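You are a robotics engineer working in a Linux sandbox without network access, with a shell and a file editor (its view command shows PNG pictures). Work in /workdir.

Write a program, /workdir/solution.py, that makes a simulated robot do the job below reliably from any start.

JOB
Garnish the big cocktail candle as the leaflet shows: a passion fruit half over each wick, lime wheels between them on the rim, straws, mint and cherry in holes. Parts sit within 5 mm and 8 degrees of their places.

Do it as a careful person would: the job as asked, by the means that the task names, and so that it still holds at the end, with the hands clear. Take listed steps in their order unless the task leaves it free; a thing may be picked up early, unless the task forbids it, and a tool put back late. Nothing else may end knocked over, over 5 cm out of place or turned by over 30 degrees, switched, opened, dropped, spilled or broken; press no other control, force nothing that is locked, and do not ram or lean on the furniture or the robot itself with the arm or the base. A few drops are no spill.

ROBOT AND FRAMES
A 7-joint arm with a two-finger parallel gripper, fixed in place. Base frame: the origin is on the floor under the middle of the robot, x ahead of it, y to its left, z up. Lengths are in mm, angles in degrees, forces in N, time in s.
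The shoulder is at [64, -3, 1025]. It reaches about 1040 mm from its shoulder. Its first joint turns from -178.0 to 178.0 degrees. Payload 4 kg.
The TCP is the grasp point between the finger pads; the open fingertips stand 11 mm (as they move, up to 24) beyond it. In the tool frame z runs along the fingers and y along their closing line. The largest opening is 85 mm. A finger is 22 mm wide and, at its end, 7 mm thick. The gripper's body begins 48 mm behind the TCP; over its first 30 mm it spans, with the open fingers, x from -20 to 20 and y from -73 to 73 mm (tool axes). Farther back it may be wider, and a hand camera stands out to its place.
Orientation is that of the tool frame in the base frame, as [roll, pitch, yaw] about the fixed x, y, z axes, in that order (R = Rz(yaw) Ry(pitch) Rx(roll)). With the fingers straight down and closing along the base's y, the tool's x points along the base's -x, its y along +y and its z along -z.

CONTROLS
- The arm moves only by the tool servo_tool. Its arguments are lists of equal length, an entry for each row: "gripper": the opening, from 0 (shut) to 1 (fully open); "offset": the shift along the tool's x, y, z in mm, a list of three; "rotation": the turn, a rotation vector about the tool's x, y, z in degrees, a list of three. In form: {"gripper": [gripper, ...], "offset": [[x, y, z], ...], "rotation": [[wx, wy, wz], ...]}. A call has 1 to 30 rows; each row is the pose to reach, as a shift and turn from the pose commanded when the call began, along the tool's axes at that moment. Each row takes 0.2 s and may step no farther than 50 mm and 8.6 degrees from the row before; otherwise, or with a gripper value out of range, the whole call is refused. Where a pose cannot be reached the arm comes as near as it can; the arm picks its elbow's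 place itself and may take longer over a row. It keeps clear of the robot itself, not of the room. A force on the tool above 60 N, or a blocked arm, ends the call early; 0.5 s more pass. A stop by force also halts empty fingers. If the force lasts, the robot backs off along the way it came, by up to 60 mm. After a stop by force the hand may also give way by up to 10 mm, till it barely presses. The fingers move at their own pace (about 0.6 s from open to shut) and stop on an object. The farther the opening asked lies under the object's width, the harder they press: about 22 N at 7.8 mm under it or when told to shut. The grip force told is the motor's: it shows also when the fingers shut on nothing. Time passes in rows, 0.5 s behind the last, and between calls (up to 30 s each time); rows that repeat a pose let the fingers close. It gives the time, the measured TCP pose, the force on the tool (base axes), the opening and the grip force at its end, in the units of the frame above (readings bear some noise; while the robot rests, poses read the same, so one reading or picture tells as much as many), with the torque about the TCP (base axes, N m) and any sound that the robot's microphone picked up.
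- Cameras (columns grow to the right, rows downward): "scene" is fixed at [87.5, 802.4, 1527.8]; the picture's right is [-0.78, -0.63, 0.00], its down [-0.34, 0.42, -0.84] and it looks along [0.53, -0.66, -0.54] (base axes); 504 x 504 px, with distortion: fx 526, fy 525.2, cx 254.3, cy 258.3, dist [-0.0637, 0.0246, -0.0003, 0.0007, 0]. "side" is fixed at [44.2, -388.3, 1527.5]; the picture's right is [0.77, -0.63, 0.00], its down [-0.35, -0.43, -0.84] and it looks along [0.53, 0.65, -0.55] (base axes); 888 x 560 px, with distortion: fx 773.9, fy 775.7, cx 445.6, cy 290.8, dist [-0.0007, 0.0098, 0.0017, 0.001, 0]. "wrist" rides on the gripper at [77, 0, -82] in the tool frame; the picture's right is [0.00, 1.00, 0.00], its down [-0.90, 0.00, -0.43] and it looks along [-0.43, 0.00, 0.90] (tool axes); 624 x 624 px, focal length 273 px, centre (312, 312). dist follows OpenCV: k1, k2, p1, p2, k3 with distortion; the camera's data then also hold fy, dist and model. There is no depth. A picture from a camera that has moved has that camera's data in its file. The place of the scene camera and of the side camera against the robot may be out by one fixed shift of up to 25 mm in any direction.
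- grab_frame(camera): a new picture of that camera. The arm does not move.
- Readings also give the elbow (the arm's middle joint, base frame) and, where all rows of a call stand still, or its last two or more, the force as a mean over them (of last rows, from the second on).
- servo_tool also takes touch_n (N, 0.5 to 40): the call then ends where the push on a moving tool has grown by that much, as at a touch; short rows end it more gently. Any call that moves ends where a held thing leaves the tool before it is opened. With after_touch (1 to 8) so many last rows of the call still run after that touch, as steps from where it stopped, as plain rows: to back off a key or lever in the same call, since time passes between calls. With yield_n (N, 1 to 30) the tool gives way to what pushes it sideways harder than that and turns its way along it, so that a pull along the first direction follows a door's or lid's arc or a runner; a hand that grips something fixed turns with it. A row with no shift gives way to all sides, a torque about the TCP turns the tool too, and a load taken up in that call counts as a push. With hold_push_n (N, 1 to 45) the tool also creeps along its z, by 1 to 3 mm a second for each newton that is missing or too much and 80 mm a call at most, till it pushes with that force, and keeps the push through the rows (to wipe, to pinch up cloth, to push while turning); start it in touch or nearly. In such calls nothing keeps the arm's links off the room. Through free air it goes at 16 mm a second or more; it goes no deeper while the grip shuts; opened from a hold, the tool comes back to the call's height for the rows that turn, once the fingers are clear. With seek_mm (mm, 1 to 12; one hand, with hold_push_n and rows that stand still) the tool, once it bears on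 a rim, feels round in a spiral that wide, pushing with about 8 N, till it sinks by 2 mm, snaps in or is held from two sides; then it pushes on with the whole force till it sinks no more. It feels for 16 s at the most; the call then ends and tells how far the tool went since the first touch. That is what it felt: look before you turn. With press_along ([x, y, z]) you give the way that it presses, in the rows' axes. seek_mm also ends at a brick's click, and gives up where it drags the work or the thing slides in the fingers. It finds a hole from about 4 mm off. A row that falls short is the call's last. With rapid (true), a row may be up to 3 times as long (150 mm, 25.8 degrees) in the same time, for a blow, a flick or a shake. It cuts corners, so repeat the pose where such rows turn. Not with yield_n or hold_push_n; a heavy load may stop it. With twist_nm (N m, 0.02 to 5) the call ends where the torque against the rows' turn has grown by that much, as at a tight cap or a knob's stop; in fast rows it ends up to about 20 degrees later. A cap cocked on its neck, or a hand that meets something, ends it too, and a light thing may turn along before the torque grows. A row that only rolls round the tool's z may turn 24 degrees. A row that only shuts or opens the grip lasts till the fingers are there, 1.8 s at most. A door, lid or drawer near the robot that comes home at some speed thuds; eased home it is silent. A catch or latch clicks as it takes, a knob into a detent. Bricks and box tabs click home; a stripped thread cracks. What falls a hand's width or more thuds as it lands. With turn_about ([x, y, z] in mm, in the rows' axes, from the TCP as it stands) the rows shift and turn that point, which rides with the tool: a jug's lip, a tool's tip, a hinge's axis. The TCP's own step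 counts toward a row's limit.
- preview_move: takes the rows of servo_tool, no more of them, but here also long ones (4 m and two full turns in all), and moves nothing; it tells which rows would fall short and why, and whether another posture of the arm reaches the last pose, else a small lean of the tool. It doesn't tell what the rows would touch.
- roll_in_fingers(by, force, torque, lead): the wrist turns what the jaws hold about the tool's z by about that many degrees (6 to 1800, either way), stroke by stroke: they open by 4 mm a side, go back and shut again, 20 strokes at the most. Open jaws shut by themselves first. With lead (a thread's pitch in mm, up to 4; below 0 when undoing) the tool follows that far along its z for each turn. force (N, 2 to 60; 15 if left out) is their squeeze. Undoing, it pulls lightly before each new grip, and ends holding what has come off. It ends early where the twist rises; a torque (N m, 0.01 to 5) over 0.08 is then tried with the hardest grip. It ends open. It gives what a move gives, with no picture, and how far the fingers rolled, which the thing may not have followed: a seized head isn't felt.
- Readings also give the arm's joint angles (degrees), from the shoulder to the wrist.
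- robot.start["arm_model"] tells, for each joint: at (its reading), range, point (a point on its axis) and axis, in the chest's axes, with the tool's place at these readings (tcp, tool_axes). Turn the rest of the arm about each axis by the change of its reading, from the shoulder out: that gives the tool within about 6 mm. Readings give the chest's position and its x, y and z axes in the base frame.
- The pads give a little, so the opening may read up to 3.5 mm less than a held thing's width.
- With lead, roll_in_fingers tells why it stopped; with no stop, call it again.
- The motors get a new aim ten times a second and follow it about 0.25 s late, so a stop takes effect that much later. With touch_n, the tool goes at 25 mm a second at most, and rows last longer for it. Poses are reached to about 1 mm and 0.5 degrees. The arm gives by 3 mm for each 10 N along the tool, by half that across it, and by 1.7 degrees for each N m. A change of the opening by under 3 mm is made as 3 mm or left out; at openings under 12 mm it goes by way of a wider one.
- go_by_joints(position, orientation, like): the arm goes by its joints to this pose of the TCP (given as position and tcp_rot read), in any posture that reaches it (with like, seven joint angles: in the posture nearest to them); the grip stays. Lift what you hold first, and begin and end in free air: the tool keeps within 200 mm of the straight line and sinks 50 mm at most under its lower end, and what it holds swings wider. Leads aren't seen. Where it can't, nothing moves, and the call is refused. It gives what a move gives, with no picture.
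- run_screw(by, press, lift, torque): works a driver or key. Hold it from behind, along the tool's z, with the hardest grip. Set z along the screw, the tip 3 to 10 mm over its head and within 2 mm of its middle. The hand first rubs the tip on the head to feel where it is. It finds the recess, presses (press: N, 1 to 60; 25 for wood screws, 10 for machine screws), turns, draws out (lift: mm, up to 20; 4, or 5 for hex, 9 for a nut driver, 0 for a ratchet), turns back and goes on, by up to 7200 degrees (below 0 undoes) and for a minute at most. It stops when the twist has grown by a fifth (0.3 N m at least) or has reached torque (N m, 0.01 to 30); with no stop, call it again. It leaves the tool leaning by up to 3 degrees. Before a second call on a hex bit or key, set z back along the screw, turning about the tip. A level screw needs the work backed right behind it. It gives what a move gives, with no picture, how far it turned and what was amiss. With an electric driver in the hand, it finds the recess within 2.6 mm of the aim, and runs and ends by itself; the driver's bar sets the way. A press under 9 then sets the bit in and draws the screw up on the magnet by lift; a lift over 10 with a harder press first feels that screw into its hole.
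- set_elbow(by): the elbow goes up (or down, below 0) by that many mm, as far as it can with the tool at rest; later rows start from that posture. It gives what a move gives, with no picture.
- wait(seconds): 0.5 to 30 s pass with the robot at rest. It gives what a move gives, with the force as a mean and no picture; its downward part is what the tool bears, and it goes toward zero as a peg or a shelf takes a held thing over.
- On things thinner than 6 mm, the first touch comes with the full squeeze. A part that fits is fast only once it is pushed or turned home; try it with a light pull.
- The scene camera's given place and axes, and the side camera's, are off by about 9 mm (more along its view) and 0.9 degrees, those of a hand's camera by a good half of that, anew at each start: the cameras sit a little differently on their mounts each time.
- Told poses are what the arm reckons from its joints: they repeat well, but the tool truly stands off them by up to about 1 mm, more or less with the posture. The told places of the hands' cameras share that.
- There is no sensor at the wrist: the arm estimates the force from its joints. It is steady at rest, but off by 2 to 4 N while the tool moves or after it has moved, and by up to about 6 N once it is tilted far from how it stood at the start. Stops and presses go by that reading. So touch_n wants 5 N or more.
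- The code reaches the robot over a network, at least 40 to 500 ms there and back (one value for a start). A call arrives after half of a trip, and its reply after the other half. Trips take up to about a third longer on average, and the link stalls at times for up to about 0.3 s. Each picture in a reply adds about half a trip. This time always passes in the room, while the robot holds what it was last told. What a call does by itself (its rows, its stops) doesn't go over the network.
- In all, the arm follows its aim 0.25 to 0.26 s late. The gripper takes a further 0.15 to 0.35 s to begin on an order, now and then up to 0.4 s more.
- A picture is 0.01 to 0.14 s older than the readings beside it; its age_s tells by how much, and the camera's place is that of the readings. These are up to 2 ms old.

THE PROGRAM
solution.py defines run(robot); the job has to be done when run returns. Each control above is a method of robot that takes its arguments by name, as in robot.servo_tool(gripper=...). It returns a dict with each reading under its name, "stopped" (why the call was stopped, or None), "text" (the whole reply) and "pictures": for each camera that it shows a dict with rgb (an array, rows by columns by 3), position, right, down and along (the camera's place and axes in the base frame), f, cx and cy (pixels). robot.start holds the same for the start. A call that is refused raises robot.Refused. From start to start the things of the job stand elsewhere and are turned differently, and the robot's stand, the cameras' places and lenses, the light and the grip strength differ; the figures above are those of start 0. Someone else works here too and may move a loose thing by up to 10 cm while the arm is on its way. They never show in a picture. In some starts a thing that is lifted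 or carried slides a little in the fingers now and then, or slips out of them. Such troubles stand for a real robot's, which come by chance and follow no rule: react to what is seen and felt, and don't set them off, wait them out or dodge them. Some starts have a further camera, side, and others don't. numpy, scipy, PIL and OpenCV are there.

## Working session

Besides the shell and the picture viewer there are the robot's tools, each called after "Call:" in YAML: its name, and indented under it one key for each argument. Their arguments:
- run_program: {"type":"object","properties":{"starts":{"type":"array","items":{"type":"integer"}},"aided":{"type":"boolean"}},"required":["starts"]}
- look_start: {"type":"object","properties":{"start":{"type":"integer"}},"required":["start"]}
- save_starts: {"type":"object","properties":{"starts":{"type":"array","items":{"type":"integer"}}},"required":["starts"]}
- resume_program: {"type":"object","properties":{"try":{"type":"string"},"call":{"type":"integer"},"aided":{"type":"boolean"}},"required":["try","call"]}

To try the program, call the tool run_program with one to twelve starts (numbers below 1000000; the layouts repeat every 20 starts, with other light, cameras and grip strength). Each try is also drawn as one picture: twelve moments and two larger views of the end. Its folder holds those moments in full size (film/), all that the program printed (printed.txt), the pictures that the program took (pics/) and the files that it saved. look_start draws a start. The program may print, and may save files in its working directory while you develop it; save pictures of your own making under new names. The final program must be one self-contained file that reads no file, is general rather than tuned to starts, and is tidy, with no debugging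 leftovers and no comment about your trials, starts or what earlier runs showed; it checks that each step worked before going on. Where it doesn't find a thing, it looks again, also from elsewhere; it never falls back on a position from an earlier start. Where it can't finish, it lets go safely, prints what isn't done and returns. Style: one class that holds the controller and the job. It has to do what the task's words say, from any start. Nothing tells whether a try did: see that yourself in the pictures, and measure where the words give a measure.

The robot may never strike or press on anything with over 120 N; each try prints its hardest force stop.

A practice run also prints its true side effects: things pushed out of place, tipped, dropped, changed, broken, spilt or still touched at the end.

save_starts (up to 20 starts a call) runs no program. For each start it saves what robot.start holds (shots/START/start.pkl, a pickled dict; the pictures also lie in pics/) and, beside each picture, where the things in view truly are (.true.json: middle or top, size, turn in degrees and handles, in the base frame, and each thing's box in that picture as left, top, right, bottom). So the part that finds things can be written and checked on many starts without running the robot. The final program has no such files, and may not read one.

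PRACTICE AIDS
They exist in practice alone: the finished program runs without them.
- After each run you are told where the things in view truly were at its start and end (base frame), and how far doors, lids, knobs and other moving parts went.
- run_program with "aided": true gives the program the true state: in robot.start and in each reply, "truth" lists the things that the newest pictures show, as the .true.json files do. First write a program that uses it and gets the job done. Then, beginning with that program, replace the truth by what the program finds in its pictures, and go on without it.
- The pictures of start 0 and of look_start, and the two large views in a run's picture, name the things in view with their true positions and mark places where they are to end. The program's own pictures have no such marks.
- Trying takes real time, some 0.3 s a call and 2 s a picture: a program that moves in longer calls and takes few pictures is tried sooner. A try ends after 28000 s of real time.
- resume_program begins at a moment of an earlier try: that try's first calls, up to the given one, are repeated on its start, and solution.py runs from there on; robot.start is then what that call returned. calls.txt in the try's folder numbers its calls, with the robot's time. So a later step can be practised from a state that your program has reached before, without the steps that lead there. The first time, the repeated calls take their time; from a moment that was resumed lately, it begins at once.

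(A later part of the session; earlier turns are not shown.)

View /workdir/dev/b.png

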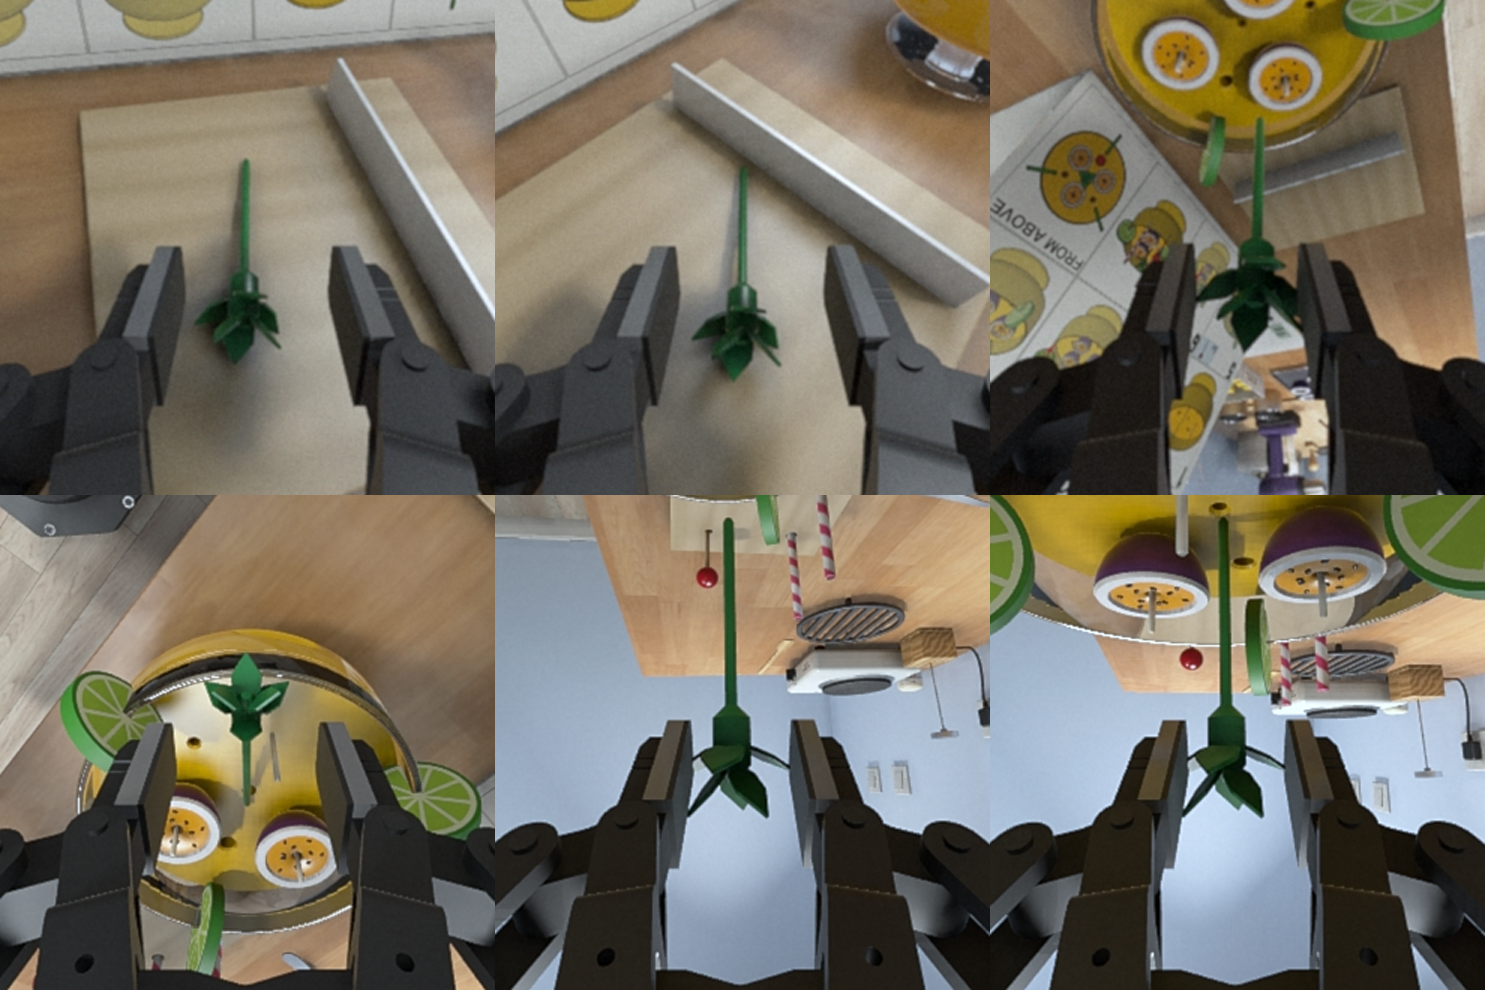

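```bash
cd /workdir/dev && cat mk.sh && wc -l p1_vision.py p2_job.py p3_debug.py p4_drop.py && cat p1_vision.py
```

```text
cd /workdir/dev; cat p1_vision.py p2_job.py > prog.py
case "$1" in final) cp prog.py ../solution.py;; drop) cat prog.py p3_debug.py p4_drop.py > ../solution.py;; *) cat prog.py p3_debug.py > ../solution.py;; esac; python -c "import prog"
  574 p1_vision.py
  777 p2_job.py
   77 p3_debug.py
   32 p4_drop.py
 1460 total
"""Garnish the big cocktail candle in the leaflet's order.

Everything is measured with the hand camera: 3D models of the candle and the parts are found by
colour and then fitted to the picture's edges, on the bench, in the fingers and once in place.
Lengths are in mm and angles in degrees; a pose is a 4 x 4 matrix in the base frame.
"""
import itertools
from functools import partial

import cv2
import numpy as np
from scipy.ndimage import gaussian_filter1d
from scipy.optimize import least_squares
from scipy.spatial.transform import Rotation

X, Y, Z = np.eye(3)


class Record:
    """A bundle of named values."""

    def __init__(self, **values):
        vars(self).update(values)

    def but(self, **values):
        return Record(**{**vars(self), **values})


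# ---------------------------------------------------------------- geometry

def pose(rotation=np.eye(3), origin=(0, 0, 0)):
    result = np.eye(4)
    result[:3, :3], result[:3, 3] = rotation, origin
    return result


def turn(vector):
    return Rotation.from_rotvec(vector, degrees=True).as_matrix()


def turn_of(rotation):
    return Rotation.from_matrix(rotation).as_rotvec(degrees=True)


def swing(start, end):
    """The smallest rotation that takes one direction to another."""
    return Rotation.align_vectors([end], [start])[0].as_matrix()


def put(frame, points):
    return np.asarray(points, float) @ frame[:3, :3].T + frame[:3, 3]


def level_of(frame, points):
    """The height of the lowest of these points."""
    return put(frame, points)[:, 2].min()


def shifted(frame, shift):
    return pose(frame[:3, :3], frame[:3, 3] + shift)


def radial(degrees):
    angle = np.radians(degrees)
    return np.stack([np.cos(angle), np.sin(angle), 0 * angle], -1)


def circle(radius, height=0.0, count=24):
    return radius * radial(np.arange(count) * 360 / count) + height * Z


def angle_between(a, b):
    return np.degrees(np.arctan2(np.linalg.norm(np.cross(a, b)), np.dot(a, b)))


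def bearing(direction):
    return np.degrees(np.arctan2(direction[1], direction[0]))


def ramp(value, low, high):
    return np.clip((value - low) / (high - low), 0, 1)


def hand(yaw, lean=0.0):
    """Tool axes, fingers down. The camera looks toward the bearing `yaw`; `lean` raises its view."""
    return turn(yaw * Z) @ np.diag([-1.0, 1.0, -1.0]) @ turn(-lean * Y)


def spins(angles):
    return [turn(angle * Z) for angle in angles]


def tumbles(step, least=0, most=180):
    """Rotations, about `step` degrees apart, that tilt the z axis every way by `least` to `most` degrees."""
    tilts = np.degrees(np.arccos(np.linspace(1, -1, int(4 * np.pi / np.radians(step) ** 2))))
    return [turn(137.5 * k * Z) @ turn(tilt * Y) for k, tilt in enumerate(tilts) if least <= tilt <= most]


# ---------------------------------------------------------------- the robot

SHOULDER = np.array([60.0, 0.0, 1025.0])
UPPER_ARM, FOREARM, HAND_LENGTH = 420.0, 314.0, 309.5
EASY_REACH, EASY_BEND, EASY_SWIVEL, EASY_TWIST = (280.0, 712.0), (25.0, 111.0), 95.0, 145.0
CAMERA_MOUNT = pose(Rotation.from_euler("xyz", [-25.47, 0, 90], degrees=True).as_matrix(), [77, 0, -81.6])
FULL_GAP = 85.0


def fingertip(gap):
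    """How far the fingertips stand beyond the TCP."""
    return np.sqrt(57 ** 2 - (gap / 2 - 6) ** 2) - 32.8


def gripper_boxes(gap):
    """Low and high corners, in the tool frame, of boxes round the fingers and the hand."""
    inner, tip = gap / 2, fingertip(gap)
    finger = np.array([[[-11, inner, tip - 38], [11, inner + 7.5, tip]],
                       [[-11, inner + 5, tip - 38], [11, inner + 16, tip - 11]],
                       [[-19, inner + 1, -48], [19, 42 + 0.37 * gap, tip - 38]]])
    body = np.array([[[-22, -73, -78], [22, 73, -48]],
                     [[-48, -48, -300], [48, 48, -78]],
                     [[-62, -30, -150], [100, 30, -78]],
                     [[0, -48, -185], [92, 48, -135]]])
    return np.concatenate([finger, np.sort(finger * [1, -1, 1], axis=1), body])


def gripper_corners(gap):
    return gripper_boxes(gap)[:, np.indices((2, 2, 2)).reshape(3, -1).T, [0, 1, 2]].reshape(-1, 3)


def clearance(tool, gap, points):
    """The distance from the hand to the nearest of these points."""
    local = put(np.linalg.inv(tool), points)
    local = local[np.hypot(local[:, 0], local[:, 1]) < 125]
    boxes = gripper_boxes(gap)[:, None]
    outside = np.maximum(boxes[..., 0, :] - local, local - boxes[..., 1, :]).clip(0)
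    return np.linalg.norm(outside, axis=2).min(initial=20)


def posture(tool):
    """With the elbow up: the wrist's distance from the shoulder, and the angles of its three joints."""
    arm = put(tool, -HAND_LENGTH * Z) - SHOULDER
    length, side = np.linalg.norm(arm), radial(bearing(arm) + 90)
    dip = np.degrees(np.arccos(np.clip((FOREARM ** 2 + length ** 2 - UPPER_ARM ** 2) / (2 * FOREARM * length), -1, 1)))
    forearm = turn(dip * side) @ arm / length
    wrist = np.array([np.cross(side, forearm), side, forearm]) @ tool[:3, :3]
    return Record(length=length, swivel=bearing(wrist[:, 2]), bend=angle_between(wrist[:, 2], Z),
                  twist=bearing(wrist[2] * [1, 1, 0]))


def strain(tool):
    """Above zero where the arm would have to stretch or fold, or the wrist to bend, too far for this pose."""
    arm = posture(tool)
    return max(arm.length - EASY_REACH[1], EASY_REACH[0] - arm.length, 4 * (arm.bend - EASY_BEND[1]),
               EASY_BEND[0] - arm.bend, abs(arm.swivel) - EASY_SWIVEL)


def leanings(tool, pivot):
    """This pose, leaned about the pivot ever farther toward the robot, which brings the wrist nearer."""
    for lean in range(0, 46, 3):
        rotation = turn(lean * radial(bearing(tool[:3, 3] - SHOULDER) - 90))
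        yield pose(rotation, pivot - rotation @ pivot) @ tool


# ---------------------------------------------------------------- the things
# A shape has convex `solids` (corners, edge tone), painted `lines` (points, direction out of the
# tone, surface normal, edge tone) and `probes` (points, tone, share of them that should show it).

WAX_HEIGHT = 78.0                      # of the wax's top over the bench
RIM_RADIUS, RIM_HEIGHT = 77.5, 25.0    # heights on the candle count from the wax's top
WICK_RADIUS, WICK_HEIGHT = 36.0, 34.0
HOLE_RADIUS, HOLE_DEPTH, CHAMFER = 40.0, 28.0, 1.25
STRIPE_PITCH, STRIPE_WIDTH = 110 / 6, 7.7


def ring_line(radius, height, slope, tone, outward=1):
    """A circle on a surface that slopes by so many degrees; the tone lies inside it if `outward` is 1."""
    spokes = circle(1, count=int(24 + 3 * radius))
    cos, sin = radial(slope)[:2]
    return radius * spokes + height * Z, outward * (cos * spokes - sin * Z), sin * spokes + cos * Z, tone


def lathe(*profile):
    return np.vstack([circle(radius, height, 32) for radius, height in profile])


def rod(low, high, count):
    return np.linspace(low, high, count)[:, None] * Z


def fruit_shape():
    bowl = lathe((9.5, 0), (15, 3.5), (18.5, 8), (20.3, 13), (21, 18.5), (20.9, 20.7))
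    return Record(solids=[(bowl, "any")], centre=14 * Z,
                  lines=[ring_line(20.9, 19.0, 80, "pith"), ring_line(16.25, 21, 0, "any"),
                         ring_line(15.5, 19.7, -60, "any"), ring_line(2.5, 18.5, 0, "dark")],
                  probes=[(circle(18.2, 21, 16), "white", 1.0), (circle(8, 19, 12), "orange", 0.5)])


def lime_shape(rind="green"):
    disc = np.vstack([circle(24, side, 64) for side in (-3.5, 3.5)])[:, [0, 2, 1]]
    inside = np.vstack([22 * radial(np.linspace(-60, 240, 14)) + side * Z for side in (-2.5, 2.5)])
    return Record(solids=[(disc, rind)], centre=0 * Z, lines=[],
                  probes=[(inside[:, [0, 2, 1]], "green", 1.0)])


def mint_shape():
    solids = [(lathe((1.6, 0), (1.6, 65)), "green"),
              (lathe((1.5, 65), (5.6, 69), (5.6, 86), (3, 90)), "green")]
    inside = []
    for offset, root, wide, tip in ((0, (3, 77), (12.2, 81.4), (19, 84.6)), (60, (2, 83), (7.4, 89.6), (13.7, 96.9))):
        leaf = np.array([[root[0], 3.5, root[1]], [root[0], -3.5, root[1]], [wide[0], 5.6, wide[1]],
                         [wide[0], -5.6, wide[1]], [tip[0], 0, tip[1]]])
        for k in range(3):
            corners = leaf @ turn((offset + 120 * k) * Z).T
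            solids.append((np.vstack([corners - 0.5 * Z, corners + 0.5 * Z]), "green"))
            inside.append(0.75 * corners[2:] + 0.25 * corners.mean(0))
    return Record(solids=solids, centre=84.6 * Z, lines=[],
                  probes=[(np.vstack(inside + [rod(70, 88, 4)]), "green", 1.0)])


def cherry_shape(stick="tan"):
    ball = lathe(*(10.2 * radial(np.linspace(-85, 85, 18))[:, :2])) + 69.5 * Z
    inside = 8.5 * np.vstack([circle(1, 0, 8), circle(0.7, 0.7, 6), circle(0.7, -0.7, 6)]) + 69.5 * Z
    return Record(solids=[(lathe((1.6, 0), (1.6, 60)), stick), (ball, "red")], centre=69.5 * Z, lines=[],
                  probes=[(inside, "red", 1.0)])


def straw_shape():
    lines = []
    for side in (-1, 1):
        angles = np.arange(-360, 7 * 360, 15.0)
        heights = angles / 360 * STRIPE_PITCH + side * STRIPE_WIDTH / 2
        angles, heights = angles[abs(heights - 55) < 53], heights[abs(heights - 55) < 53]
        normals = radial(-angles)
        along = 4 * radial(-angles - 90) + STRIPE_PITCH / (2 * np.pi) * Z
        across = np.cross(normals, along / np.linalg.norm(along, axis=1, keepdims=True))
        lines.append((4 * normals + heights[:, None] * Z, across * np.sign(across[:, 2:]) * side, normals, "pink"))
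    return Record(solids=[(lathe((3.92, 0), (3.92, 110)), "any")], centre=95 * Z, lines=lines,
                  probes=[(rod(low, low + 2 * STRIPE_PITCH, 18), "rosy", 0.5) for low in (28, 52, 73)])


def fallen(shape, centre, core, rotations, probes):
    """How a fallen part looks: turned by any of the rotations about a centre, with its first tone within `core` of that."""
    return shape.but(centre=centre * Z, core=core, rotations=rotations, probes=probes)


WAX = Record(centre=0 * Z, probes=[(np.vstack([circle(r, 0, r // 3) for r in (25, 45, 60, 70)]), "yellow", 1.0),
                                   (circle(100), "plain", 1.0)])
BOWL = Record(solids=[(lathe((60, -42), (78, -20), (80, -2)), "any")])
CANDLE_CLOUD = np.vstack([circle(r, h, 96) for r, h in ((76, RIM_HEIGHT), (80, RIM_HEIGHT), (80, 12), (80, 0), (80, -12),
                                                        (79, -24), (66, -40), (55, -74))]
                         + [WICK_RADIUS * radial(angle) + rod(4, WICK_HEIGHT, 6) for angle in (60, 180, 300)]
                         + [circle(r, 0, r) for r in range(5, 80, 10)])


def candle_shape(holes, parts):
    """The candle's wax with these places' holes open and with those parts (shape, pose) on it."""
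    probes = []
    for place in holes:
        probes.append((place.mouth + circle(place.bore - 1.2, 0, 6), "hole", 1.0))
        probes.append((place.mouth + circle(place.bore + 2.2, 0, 6), "clear", 0.8))
    for shape, frame in parts:
        points, name, share = shape.probes[0]
        probes.append((put(frame, points), name, 0.7 * share))
    return Record(centre=0 * Z, probes=probes)


# The leaflet's origin is the right end of its foot; its y runs along the foot and it leans back toward x.
LEAFLET_WIDTH, LEAFLET_RISE = 420.0, np.array([135.0, 0.0, 265.0])
LEAFLET_CLOUD = np.vstack([np.linspace(0, LEAFLET_RISE, 21) + y * Y for y in np.linspace(0, LEAFLET_WIDTH, 29)])
LEAFLET = Record(centre=0 * Z, probes=[(np.linspace(10 * Y, 250 * Y, 16) + 0.025 * LEAFLET_RISE, "paper", 0.9),
                                       (np.linspace(10 * Y, 250 * Y, 16) - 6 * X, "wood", 0.8),
                                       (np.linspace(0.03, 0.4, 8)[:, None] * LEAFLET_RISE + 6 * Y, "paper", 0.9),
                                       (np.linspace(-10 * Y, -80 * Y, 8) + 0.025 * LEAFLET_RISE, "wood", 0.9)])


def slab(points, margin, height):
    """Points on a level board that reaches this far beyond the given ones."""
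    middle, size, yaw = cv2.minAreaRect(np.float32([point[:2] for point in points]))
    ticks = [np.linspace(-side / 2 - margin, side / 2 + margin, int((side + 2 * margin) / 10) + 2) for side in size]
    return put(pose(turn(yaw * Z), [*middle, height]), np.stack(np.meshgrid(*ticks, 0), -1).reshape(-1, 3))


def cloud_of(shape):
    """Points all over the shape's surface."""
    points = []
    for corners, _ in shape.solids:
        low, high = corners[:, 2].min(), corners[:, 2].max()
        points.append(corners[::1 + len(corners) // 100])
        points += [corners[corners[:, 2] == low][::4] + rise * Z for rise in np.arange(5, high - low, 5) if high - low > 50]
    return np.vstack(points)


# ---------------------------------------------------------------- pictures
# A view has the colours `rgb`, the poses `camera` and `tool`, the fingers' `gap` and the lens.

SIZE_SLACK = 1.2   # percent
SHARED_TONES = {"any": 0.0, "tan": 0.4, "red": 0.7}   # may also lie outside an edge, and count this much there


def median(image, size):
    return cv2.medianBlur(image.clip(1, 255).astype(np.uint8), size)


def tone(view, name):
    """A map of the picture that is high where it shows this tone."""
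    if name not in view.maps:
        r, g, b = cv2.split(cv2.GaussianBlur(view.rgb, (0, 0), 0.7) + 6)
        view.maps[name] = {
            "any": lambda: np.ones_like(r),
            "green": lambda: ramp(g / r, 1.02, 1.15) * ramp(g / b, 1.04, 1.15),
            "red": lambda: ramp(r / g, 1.6, 2.2) * ramp(r / b, 1.4, 1.8),
            "tan": lambda: ramp(r / g, 1.15, 1.25) * ramp(r / g, 2.0, 1.7) * ramp(b / g, 0.35, 0.5) * ramp(b / g, 0.95, 0.85),
            "pink": lambda: ramp(r / g, 1.3, 1.7) * ramp(b / g, 0.9, 1.05),
            "rosy": lambda: ramp((r - 2 * g + b) / r, 0.08, 0.2) * ramp(b / g, 0.85, 0.95),
            "purple": lambda: ramp(b / g, 1.15, 1.35) * ramp(r / g, 1.1, 1.25) * ramp(r / b, 1.35, 1.15),
            "thin": lambda: (ramp(cv2.blur(abs(g / median(g, 11) - 1), (3, 3)), 0.02, 0.12)
                             * (1 - cv2.dilate(tone(view, "red"), np.ones((7, 7), np.uint8)))),
            "lime": lambda: ramp(g / r, 0.99, 1.08) * ramp(g / b, 1.02, 1.1),
            "no lime": lambda: 1 - tone(view, "lime"),
            "orange": lambda: ramp(b / r, 0.5, 0.35),
            "yellow": lambda: ramp((g - b) / (abs(r - b) + 1), 0.55, 0.66) * ramp(b / g, 0.82, 0.7) * ramp(r / g, 0.95, 1.05),
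            "plain": lambda: 1 - tone(view, "yellow"),
            "white": lambda: ramp(b / r, 0.7, 0.84) * ramp(g, 50, 80),
            "paper": lambda: ramp(b / r, 0.8, 0.88),
            "wood": lambda: 1 - tone(view, "paper"),
            "light": lambda: np.log(view.rgb[..., :2].mean(2) + 10),
            "pith": lambda: 2 * np.log(g),
            "dark": lambda: -4 * np.log(r + g / 2),
            "hole": lambda: ramp(r / median(r, 41), 0.85, 0.55),
            "clear": lambda: 1 - tone(view, "hole"),
        }[name]().astype(np.float32)
    return view.maps[name]


def project(view, points):
    local = (points - view.camera[:3, 3]) @ view.camera[:3, :3]
    return view.centre + view.focal * local[..., :2] / np.maximum(local[..., 2:], 1.0)


def back_project(view, pixels, height):
    """Where the rays through these pixels meet a level plane."""
    flat = (np.asarray(pixels, float) - view.centre) / view.focal
    rays = np.concatenate([flat, np.ones_like(flat[..., :1])], -1) @ view.camera[:3, :3].T
    return view.camera[:3, 3] + rays * (height - view.camera[2, 3]) / rays[..., 2:]


def sample(image, pixels):
    flat = pixels.reshape(-1, 2).astype(np.float32)
    padded = np.resize(flat, (len(flat) // 1024 + 1, 1024, 2))
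    values = cv2.remap(image, padded, None, cv2.INTER_LINEAR)
    return values.reshape((-1,) + image.shape[2:])[:len(flat)].reshape(pixels.shape[:-1] + image.shape[2:])


def hull(view, corners):
    """A convex solid's outline: its corners' indices, their pixels and the sides' outward normals."""
    pixels = project(view, corners)
    order = cv2.convexHull(pixels.astype(np.float32), returnPoints=False)[:, 0]
    pixels = pixels[order]
    sides = np.roll(pixels, -1, 0) - pixels
    lengths = np.linalg.norm(sides, axis=1) + 1e-9
    return Record(order=order, pixels=pixels, lengths=lengths, normals=sides[:, ::-1] * [1, -1] / lengths[:, None])


def covers(outline, pixels, margin):
    return (pixels @ outline.normals.T - (outline.pixels * outline.normals).sum(1)).max(1) < margin


def in_sight(view, points, others=(), floor=0.0):
    """Which points the camera sees over the level `floor`, past the gripper and the `others` (shape, pose)."""
    pixels = project(view, points)
    seen = np.all((pixels > 8) & (pixels < np.array(view.rgb.shape[1::-1]) - 9), axis=1) & (points[:, 2] > floor)
    to_tool = np.linalg.inv(view.tool)
    eye = put(to_tool, view.camera[:3, 3])
    rays = put(to_tool, points) - eye + 1e-9
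    for box in gripper_boxes(view.gap)[:7] + np.array([[-0.7, -0.5, 0], [0.7, 0.5, 0.7]]):
        cuts = np.sort((box[:, None] - eye) / rays, axis=0)
        seen &= cuts[0].max(1) > np.minimum(cuts[1].min(1), 1)
    depths = np.linalg.norm(rays, axis=1)
    for shape, frame in others:
        for corners, _ in shape.solids:
            corners = put(frame, corners)
            behind = (depths > np.linalg.norm(corners.mean(0) - view.camera[:3, 3])) & (points[:, 2] < corners[:, 2].max())
            seen &= ~(behind & covers(hull(view, corners), pixels, 2.0))
    return seen


def model_edges(shape, frame, view, others, floor):
    """Points of the shape that should lie on edges in this view, their normals there and their tones."""
    points, normals, tones = [], [], []
    outlines = [hull(view, put(frame, corners)) for corners, _ in shape.solids]
    for (corners, name), outline in zip(shape.solids, outlines):
        ends = np.cumsum(outline.lengths)
        count = int(np.clip(ends[-1] / 1.5, 8, 400))
        run = (np.arange(count) + 0.5) * ends[-1] / count
        side = np.searchsorted(ends, run)
        first, second = corners[outline.order][side], corners[np.roll(outline.order, -1)][side]
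        found = second + (first - second) * ((ends[side] - run) / outline.lengths[side])[:, None]
        free = np.ones(count, bool)
        for other in outlines:
            if other is not outline:
                free &= ~covers(other, project(view, put(frame, found)), 1.5)
        points.append(found[free])
        normals.append(outline.normals[side][free])
        tones += [name] * free.sum()
    eye = put(np.linalg.inv(frame), view.camera[:3, 3])
    for found, across, facing, name in shape.lines:
        front = ((eye - found) * facing).sum(1) > 0.3 * np.linalg.norm(eye - found, axis=1)
        found, across, facing = found[front], across[front], facing[front]
        here, ahead, out = (project(view, put(frame, found + step)) for step in (0, np.cross(facing, across), across))
        normal = (ahead - here)[:, ::-1] * [1, -1]
        normal *= (np.sign((normal * (out - here)).sum(1)) / np.linalg.norm(normal, axis=1))[:, None]
        points.append(found)
        normals.append(normal)
        tones += [name] * len(found)
    points, normals = np.vstack(points + [np.zeros((0, 3))]), np.vstack(normals + [np.zeros((0, 2))])
    seen = in_sight(view, put(frame, points), others, floor)
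    return points[seen], normals[seen], np.array(tones, str)[seen]


def match_edges(shape, frame, view, reach, others=(), floor=0.0):
    """Look across each model edge, up to `reach` pixels, for the picture's edge of the right tone."""
    points, normals, tones = model_edges(shape, frame, view, others, floor)
    if not len(points):
        return Record(view=view, points=points, normals=normals, tones=tones, goal=np.zeros(0), weight=np.zeros(0))
    pixels = project(view, put(frame, points))
    steps = np.arange(-reach - 2, reach + 2.1, 0.5)
    lines = pixels[:, None] + normals[:, None] * steps[:, None]
    sideways = normals[:, None, ::-1] * [0.7, -0.7]
    colours = sum(sample(view.rgb, lines + k * sideways) for k in (-1, 0, 1)) / 3
    slope = np.linalg.norm(colours[:, 4:] - colours[:, :-4], axis=2)
    below, peak, above = slope[:, 1:-3], slope[:, 2:-2], slope[:, 3:-1]
    gate = np.zeros_like(peak)
    for name in set(tones):
        level = sample(tone(view, name), lines[tones == name])
        gate[tones == name] = level[:, :-8] - SHARED_TONES.get(name, 1) * level[:, 8:]
    steps = steps[4:-4]
    merit = gate.clip(0, 1) * ramp(peak, 4, 16) * ((peak >= below) & (peak > above))
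    best = np.arange(len(points)), np.argmax(merit * peak ** 0.5 * np.exp(-0.5 * (steps / reach) ** 2), axis=1)
    bend = np.minimum(below[best] - 2 * peak[best] + above[best], -1e-6)
    offset = steps[best[1]] + np.clip(0.25 * (below[best] - above[best]) / bend, -0.25, 0.25)
    return Record(view=view, points=points, normals=normals, tones=tones, weight=merit[best],
                  goal=(pixels * normals).sum(1) + offset)


def misses(match, frame):
    """How far, in pixels, the picture's edges lie outside the model's."""
    return match.goal - (project(match.view, put(frame, match.points)) * match.normals).sum(1)


def fit(shape, guess, views, slack, starts=(0,), others=(), floor=0.0, axes=np.eye(3)):
    """Fit a pose to the views' edges. `slack` is how far it may shift along and turn about `axes`.

    Each of the `starts` is a first shift and turn, and the best fit from them is kept. Its `score` is
    the share of the visible model edges that lie on edges of the pictures. The size may vary a little,
    so that blur is not taken for a change of distance.
    """
    pivot = put(guess, shape.centre)
    slack = np.append(slack, SIZE_SLACK)

    def moved(change, sized=True):
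        rotation = turn(axes @ change[3:6]) * (1 + sized * change[6] / 100)
        return pose(rotation, pivot + axes @ change[:3] - rotation @ pivot) @ guess

    def errors(matches, change):
        frame = moved(change)
        return np.concatenate([misses(match, frame) for match in matches])

    def refined(change, reaches):
        for reach in reaches:
            matches = [match_edges(shape, moved(change), view, reach, others, floor) for view in views]
            weight = np.concatenate([match.weight for match in matches])
            error = errors(matches, change)
            slopes = np.stack([error - errors(matches, change + 0.1 * step) for step in np.eye(7)], 1) * 10 * slack
            for width in (reach, reach / 2, reach / 3):
                trust = 0.4 * weight / (1 + (error / width) ** 2) ** 2
                normal = slopes.T @ (trust[:, None] * slopes) + np.eye(7)
                change = change + slack * np.linalg.solve(normal, slopes.T @ (trust * error) - change / slack)
                error = errors(matches, change)
        hits = np.sum(ramp(abs(error), 1.5, 0.5) * ramp(weight, 0, 0.4))
        return Record(pose=moved(change, False), change=change, score=hits / max(len(error), 30), edges=len(error),
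                      merit=hits - 0.4 * len(error) - 0.7 * np.sum((change / slack) ** 2))

    tries = [refined(np.zeros(7) + start, (4, 3, 2)) for start in starts]
    return refined(max(tries, key=lambda found: found.merit).change, (2, 2))


def variations(**values):
    """All mixes of these shifts (x, y, z) and turns (rx, ry, rz), as starts for a fit."""
    ticks = [values.get(name, [0]) for name in ("x", "y", "z", "rx", "ry", "rz", "size")]
    return np.stack(np.meshgrid(*ticks), -1).reshape(-1, 7)


def grid(middle, reach, step):
    """Points that fill a box; `reach` and `step` have a value for each axis."""
    ticks = [np.arange(-(r // s), r // s + 1) * s for r, s in zip(reach, step)]
    return middle + np.stack(np.meshgrid(*ticks), -1).reshape(-1, 3)


def vote(shape, views, places, rotations, limit=6, apart=12.0, least=0.0, others=(), floor=0.0):
    """The poses, of all `places` for the shape's centre and all `rotations`, whose colours suit best.

    The views that have a place in sight must agree on it; of several views, two at least must see it.
    A set of probes that fails still counts for `least`. No probe may lie under the level `floor`.
    """
    seen = np.array([in_sight(view, places, others) for view in views])
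    enough = seen.sum(0) >= min(2, len(views))
    places, shares = places[enough], seen[:, enough] / seen[:, enough].sum(0)
    best, choice = np.zeros(len(places)), np.zeros(len(places), int)
    extent = np.vstack([points for points, _, _ in shape.probes]) - shape.centre
    for index, rotation in enumerate(rotations):
        score, live = np.ones(len(places)), np.flatnonzero(places[:, 2] + (extent @ rotation[2]).min() > floor)
        for (points, name, part), (view, share) in itertools.product(shape.probes, zip(views, shares)):
            if len(live):
                shown = sample(tone(view, name), project(view, places[live, None] + (points - shape.centre) @ rotation.T))
                shown = np.minimum(shown.mean(1) / part, 0.9 + 0.1 * shown.mean(1))
                score[live] *= (least + (1 - least) * shown) ** share[live]
                live = live[score[live] > np.maximum(best[live], 0.1)]
        best[live], choice[live] = score[live], index
    found = []
    while len(found) < limit and best.size and best.max() > 0:
        k = best.argmax()
        rotation = rotations[choice[k]]
        found.append(Record(pose=pose(rotation, places[k] - rotation @ shape.centre), score=best[k]))
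        best[np.linalg.norm(places - places[k], axis=1) < apart] = 0
    return found


def spots(view, name, height, radius, step):
    """Points at this height that show the tone within `radius`, one for every `step` pixels."""
    size = 2 * int(radius * view.focal / (view.camera[2, 3] - height)) + 1
    near = cv2.dilate(tone(view, name), np.ones((size, size), np.uint8))[::step, ::step]
    points = back_project(view, np.argwhere(near > 0.6)[:, ::-1] * step, height)
    return points[in_sight(view, points) & (np.linalg.norm(points - view.camera[:3, 3], axis=1) < 700)]


def coloured(views, name, blur, places, others, limit=900):
    """Those of the places round which the tone shows most, in all views that see them and in two at least."""
    shown = np.array([sample(cv2.GaussianBlur(tone(view, name), (0, 0), blur), project(view, places)) for view in views])
    likely = (shown > 0.25).sum(0) >= 2
    places, shown = places[likely], shown[:, likely]
    seen = np.array([in_sight(view, places, others) for view in views])
    score = np.where(seen, shown, 1).min(0) * (seen.sum(0) >= 2)
    return places[np.argsort(-score)[:min(limit, np.sum(score > 0.25))]]


def paint_out(view, name, things):
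    """Take these things (shape, pose) out of the view's map of a tone."""
    for shape, frame in things:
        for corners, _ in shape.solids:
            outline = hull(view, put(frame, corners)).pixels.round().astype(np.int32)
            cv2.fillConvexPoly(tone(view, name), outline, 0)
            cv2.polylines(tone(view, name), [outline], True, 0, 5)


def slot_turn(frame, views):
    """A lime wheel's pose, turned about its axle so that its slot lies where the views show it."""
    def greenness(turned):
        return sum(sample(tone(view, "lime"), project(view, put(turned, rod(-21, -6, 12)))).mean() for view in views)

    options = [frame @ pose(turn(angle * Y)) for angle in range(0, 360, 2)]
    return options[gaussian_filter1d([greenness(option) for option in options], 3, mode="wrap").argmin()]


def hole_centre(view, guess, bore, spokes, reach=4.0):
    """The middle of a chamfered hole in the wax, sought along these `spokes` near `guess`; else None."""
    for step in (0.4, 0.1):
        middles = grid(guess, (reach, reach, 0), (step, step, 1))
        merit = 0
        for radius, depth, most, weight in ((bore, CHAMFER, 0.4, 1), (bore + CHAMFER, 0, 0.15, 2)):
            inside, outside = (sample(tone(view, "light"), project(view, middles[:, None] + r * spokes - depth * Z))
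                               for r in (radius - 0.3, radius + 0.3))
            merit = merit + weight * (outside - inside).clip(-0.02, most).mean(1)
        guess, reach = middles[merit.argmax()], 0.6
    return guess if merit.max() > 0.25 else None
```

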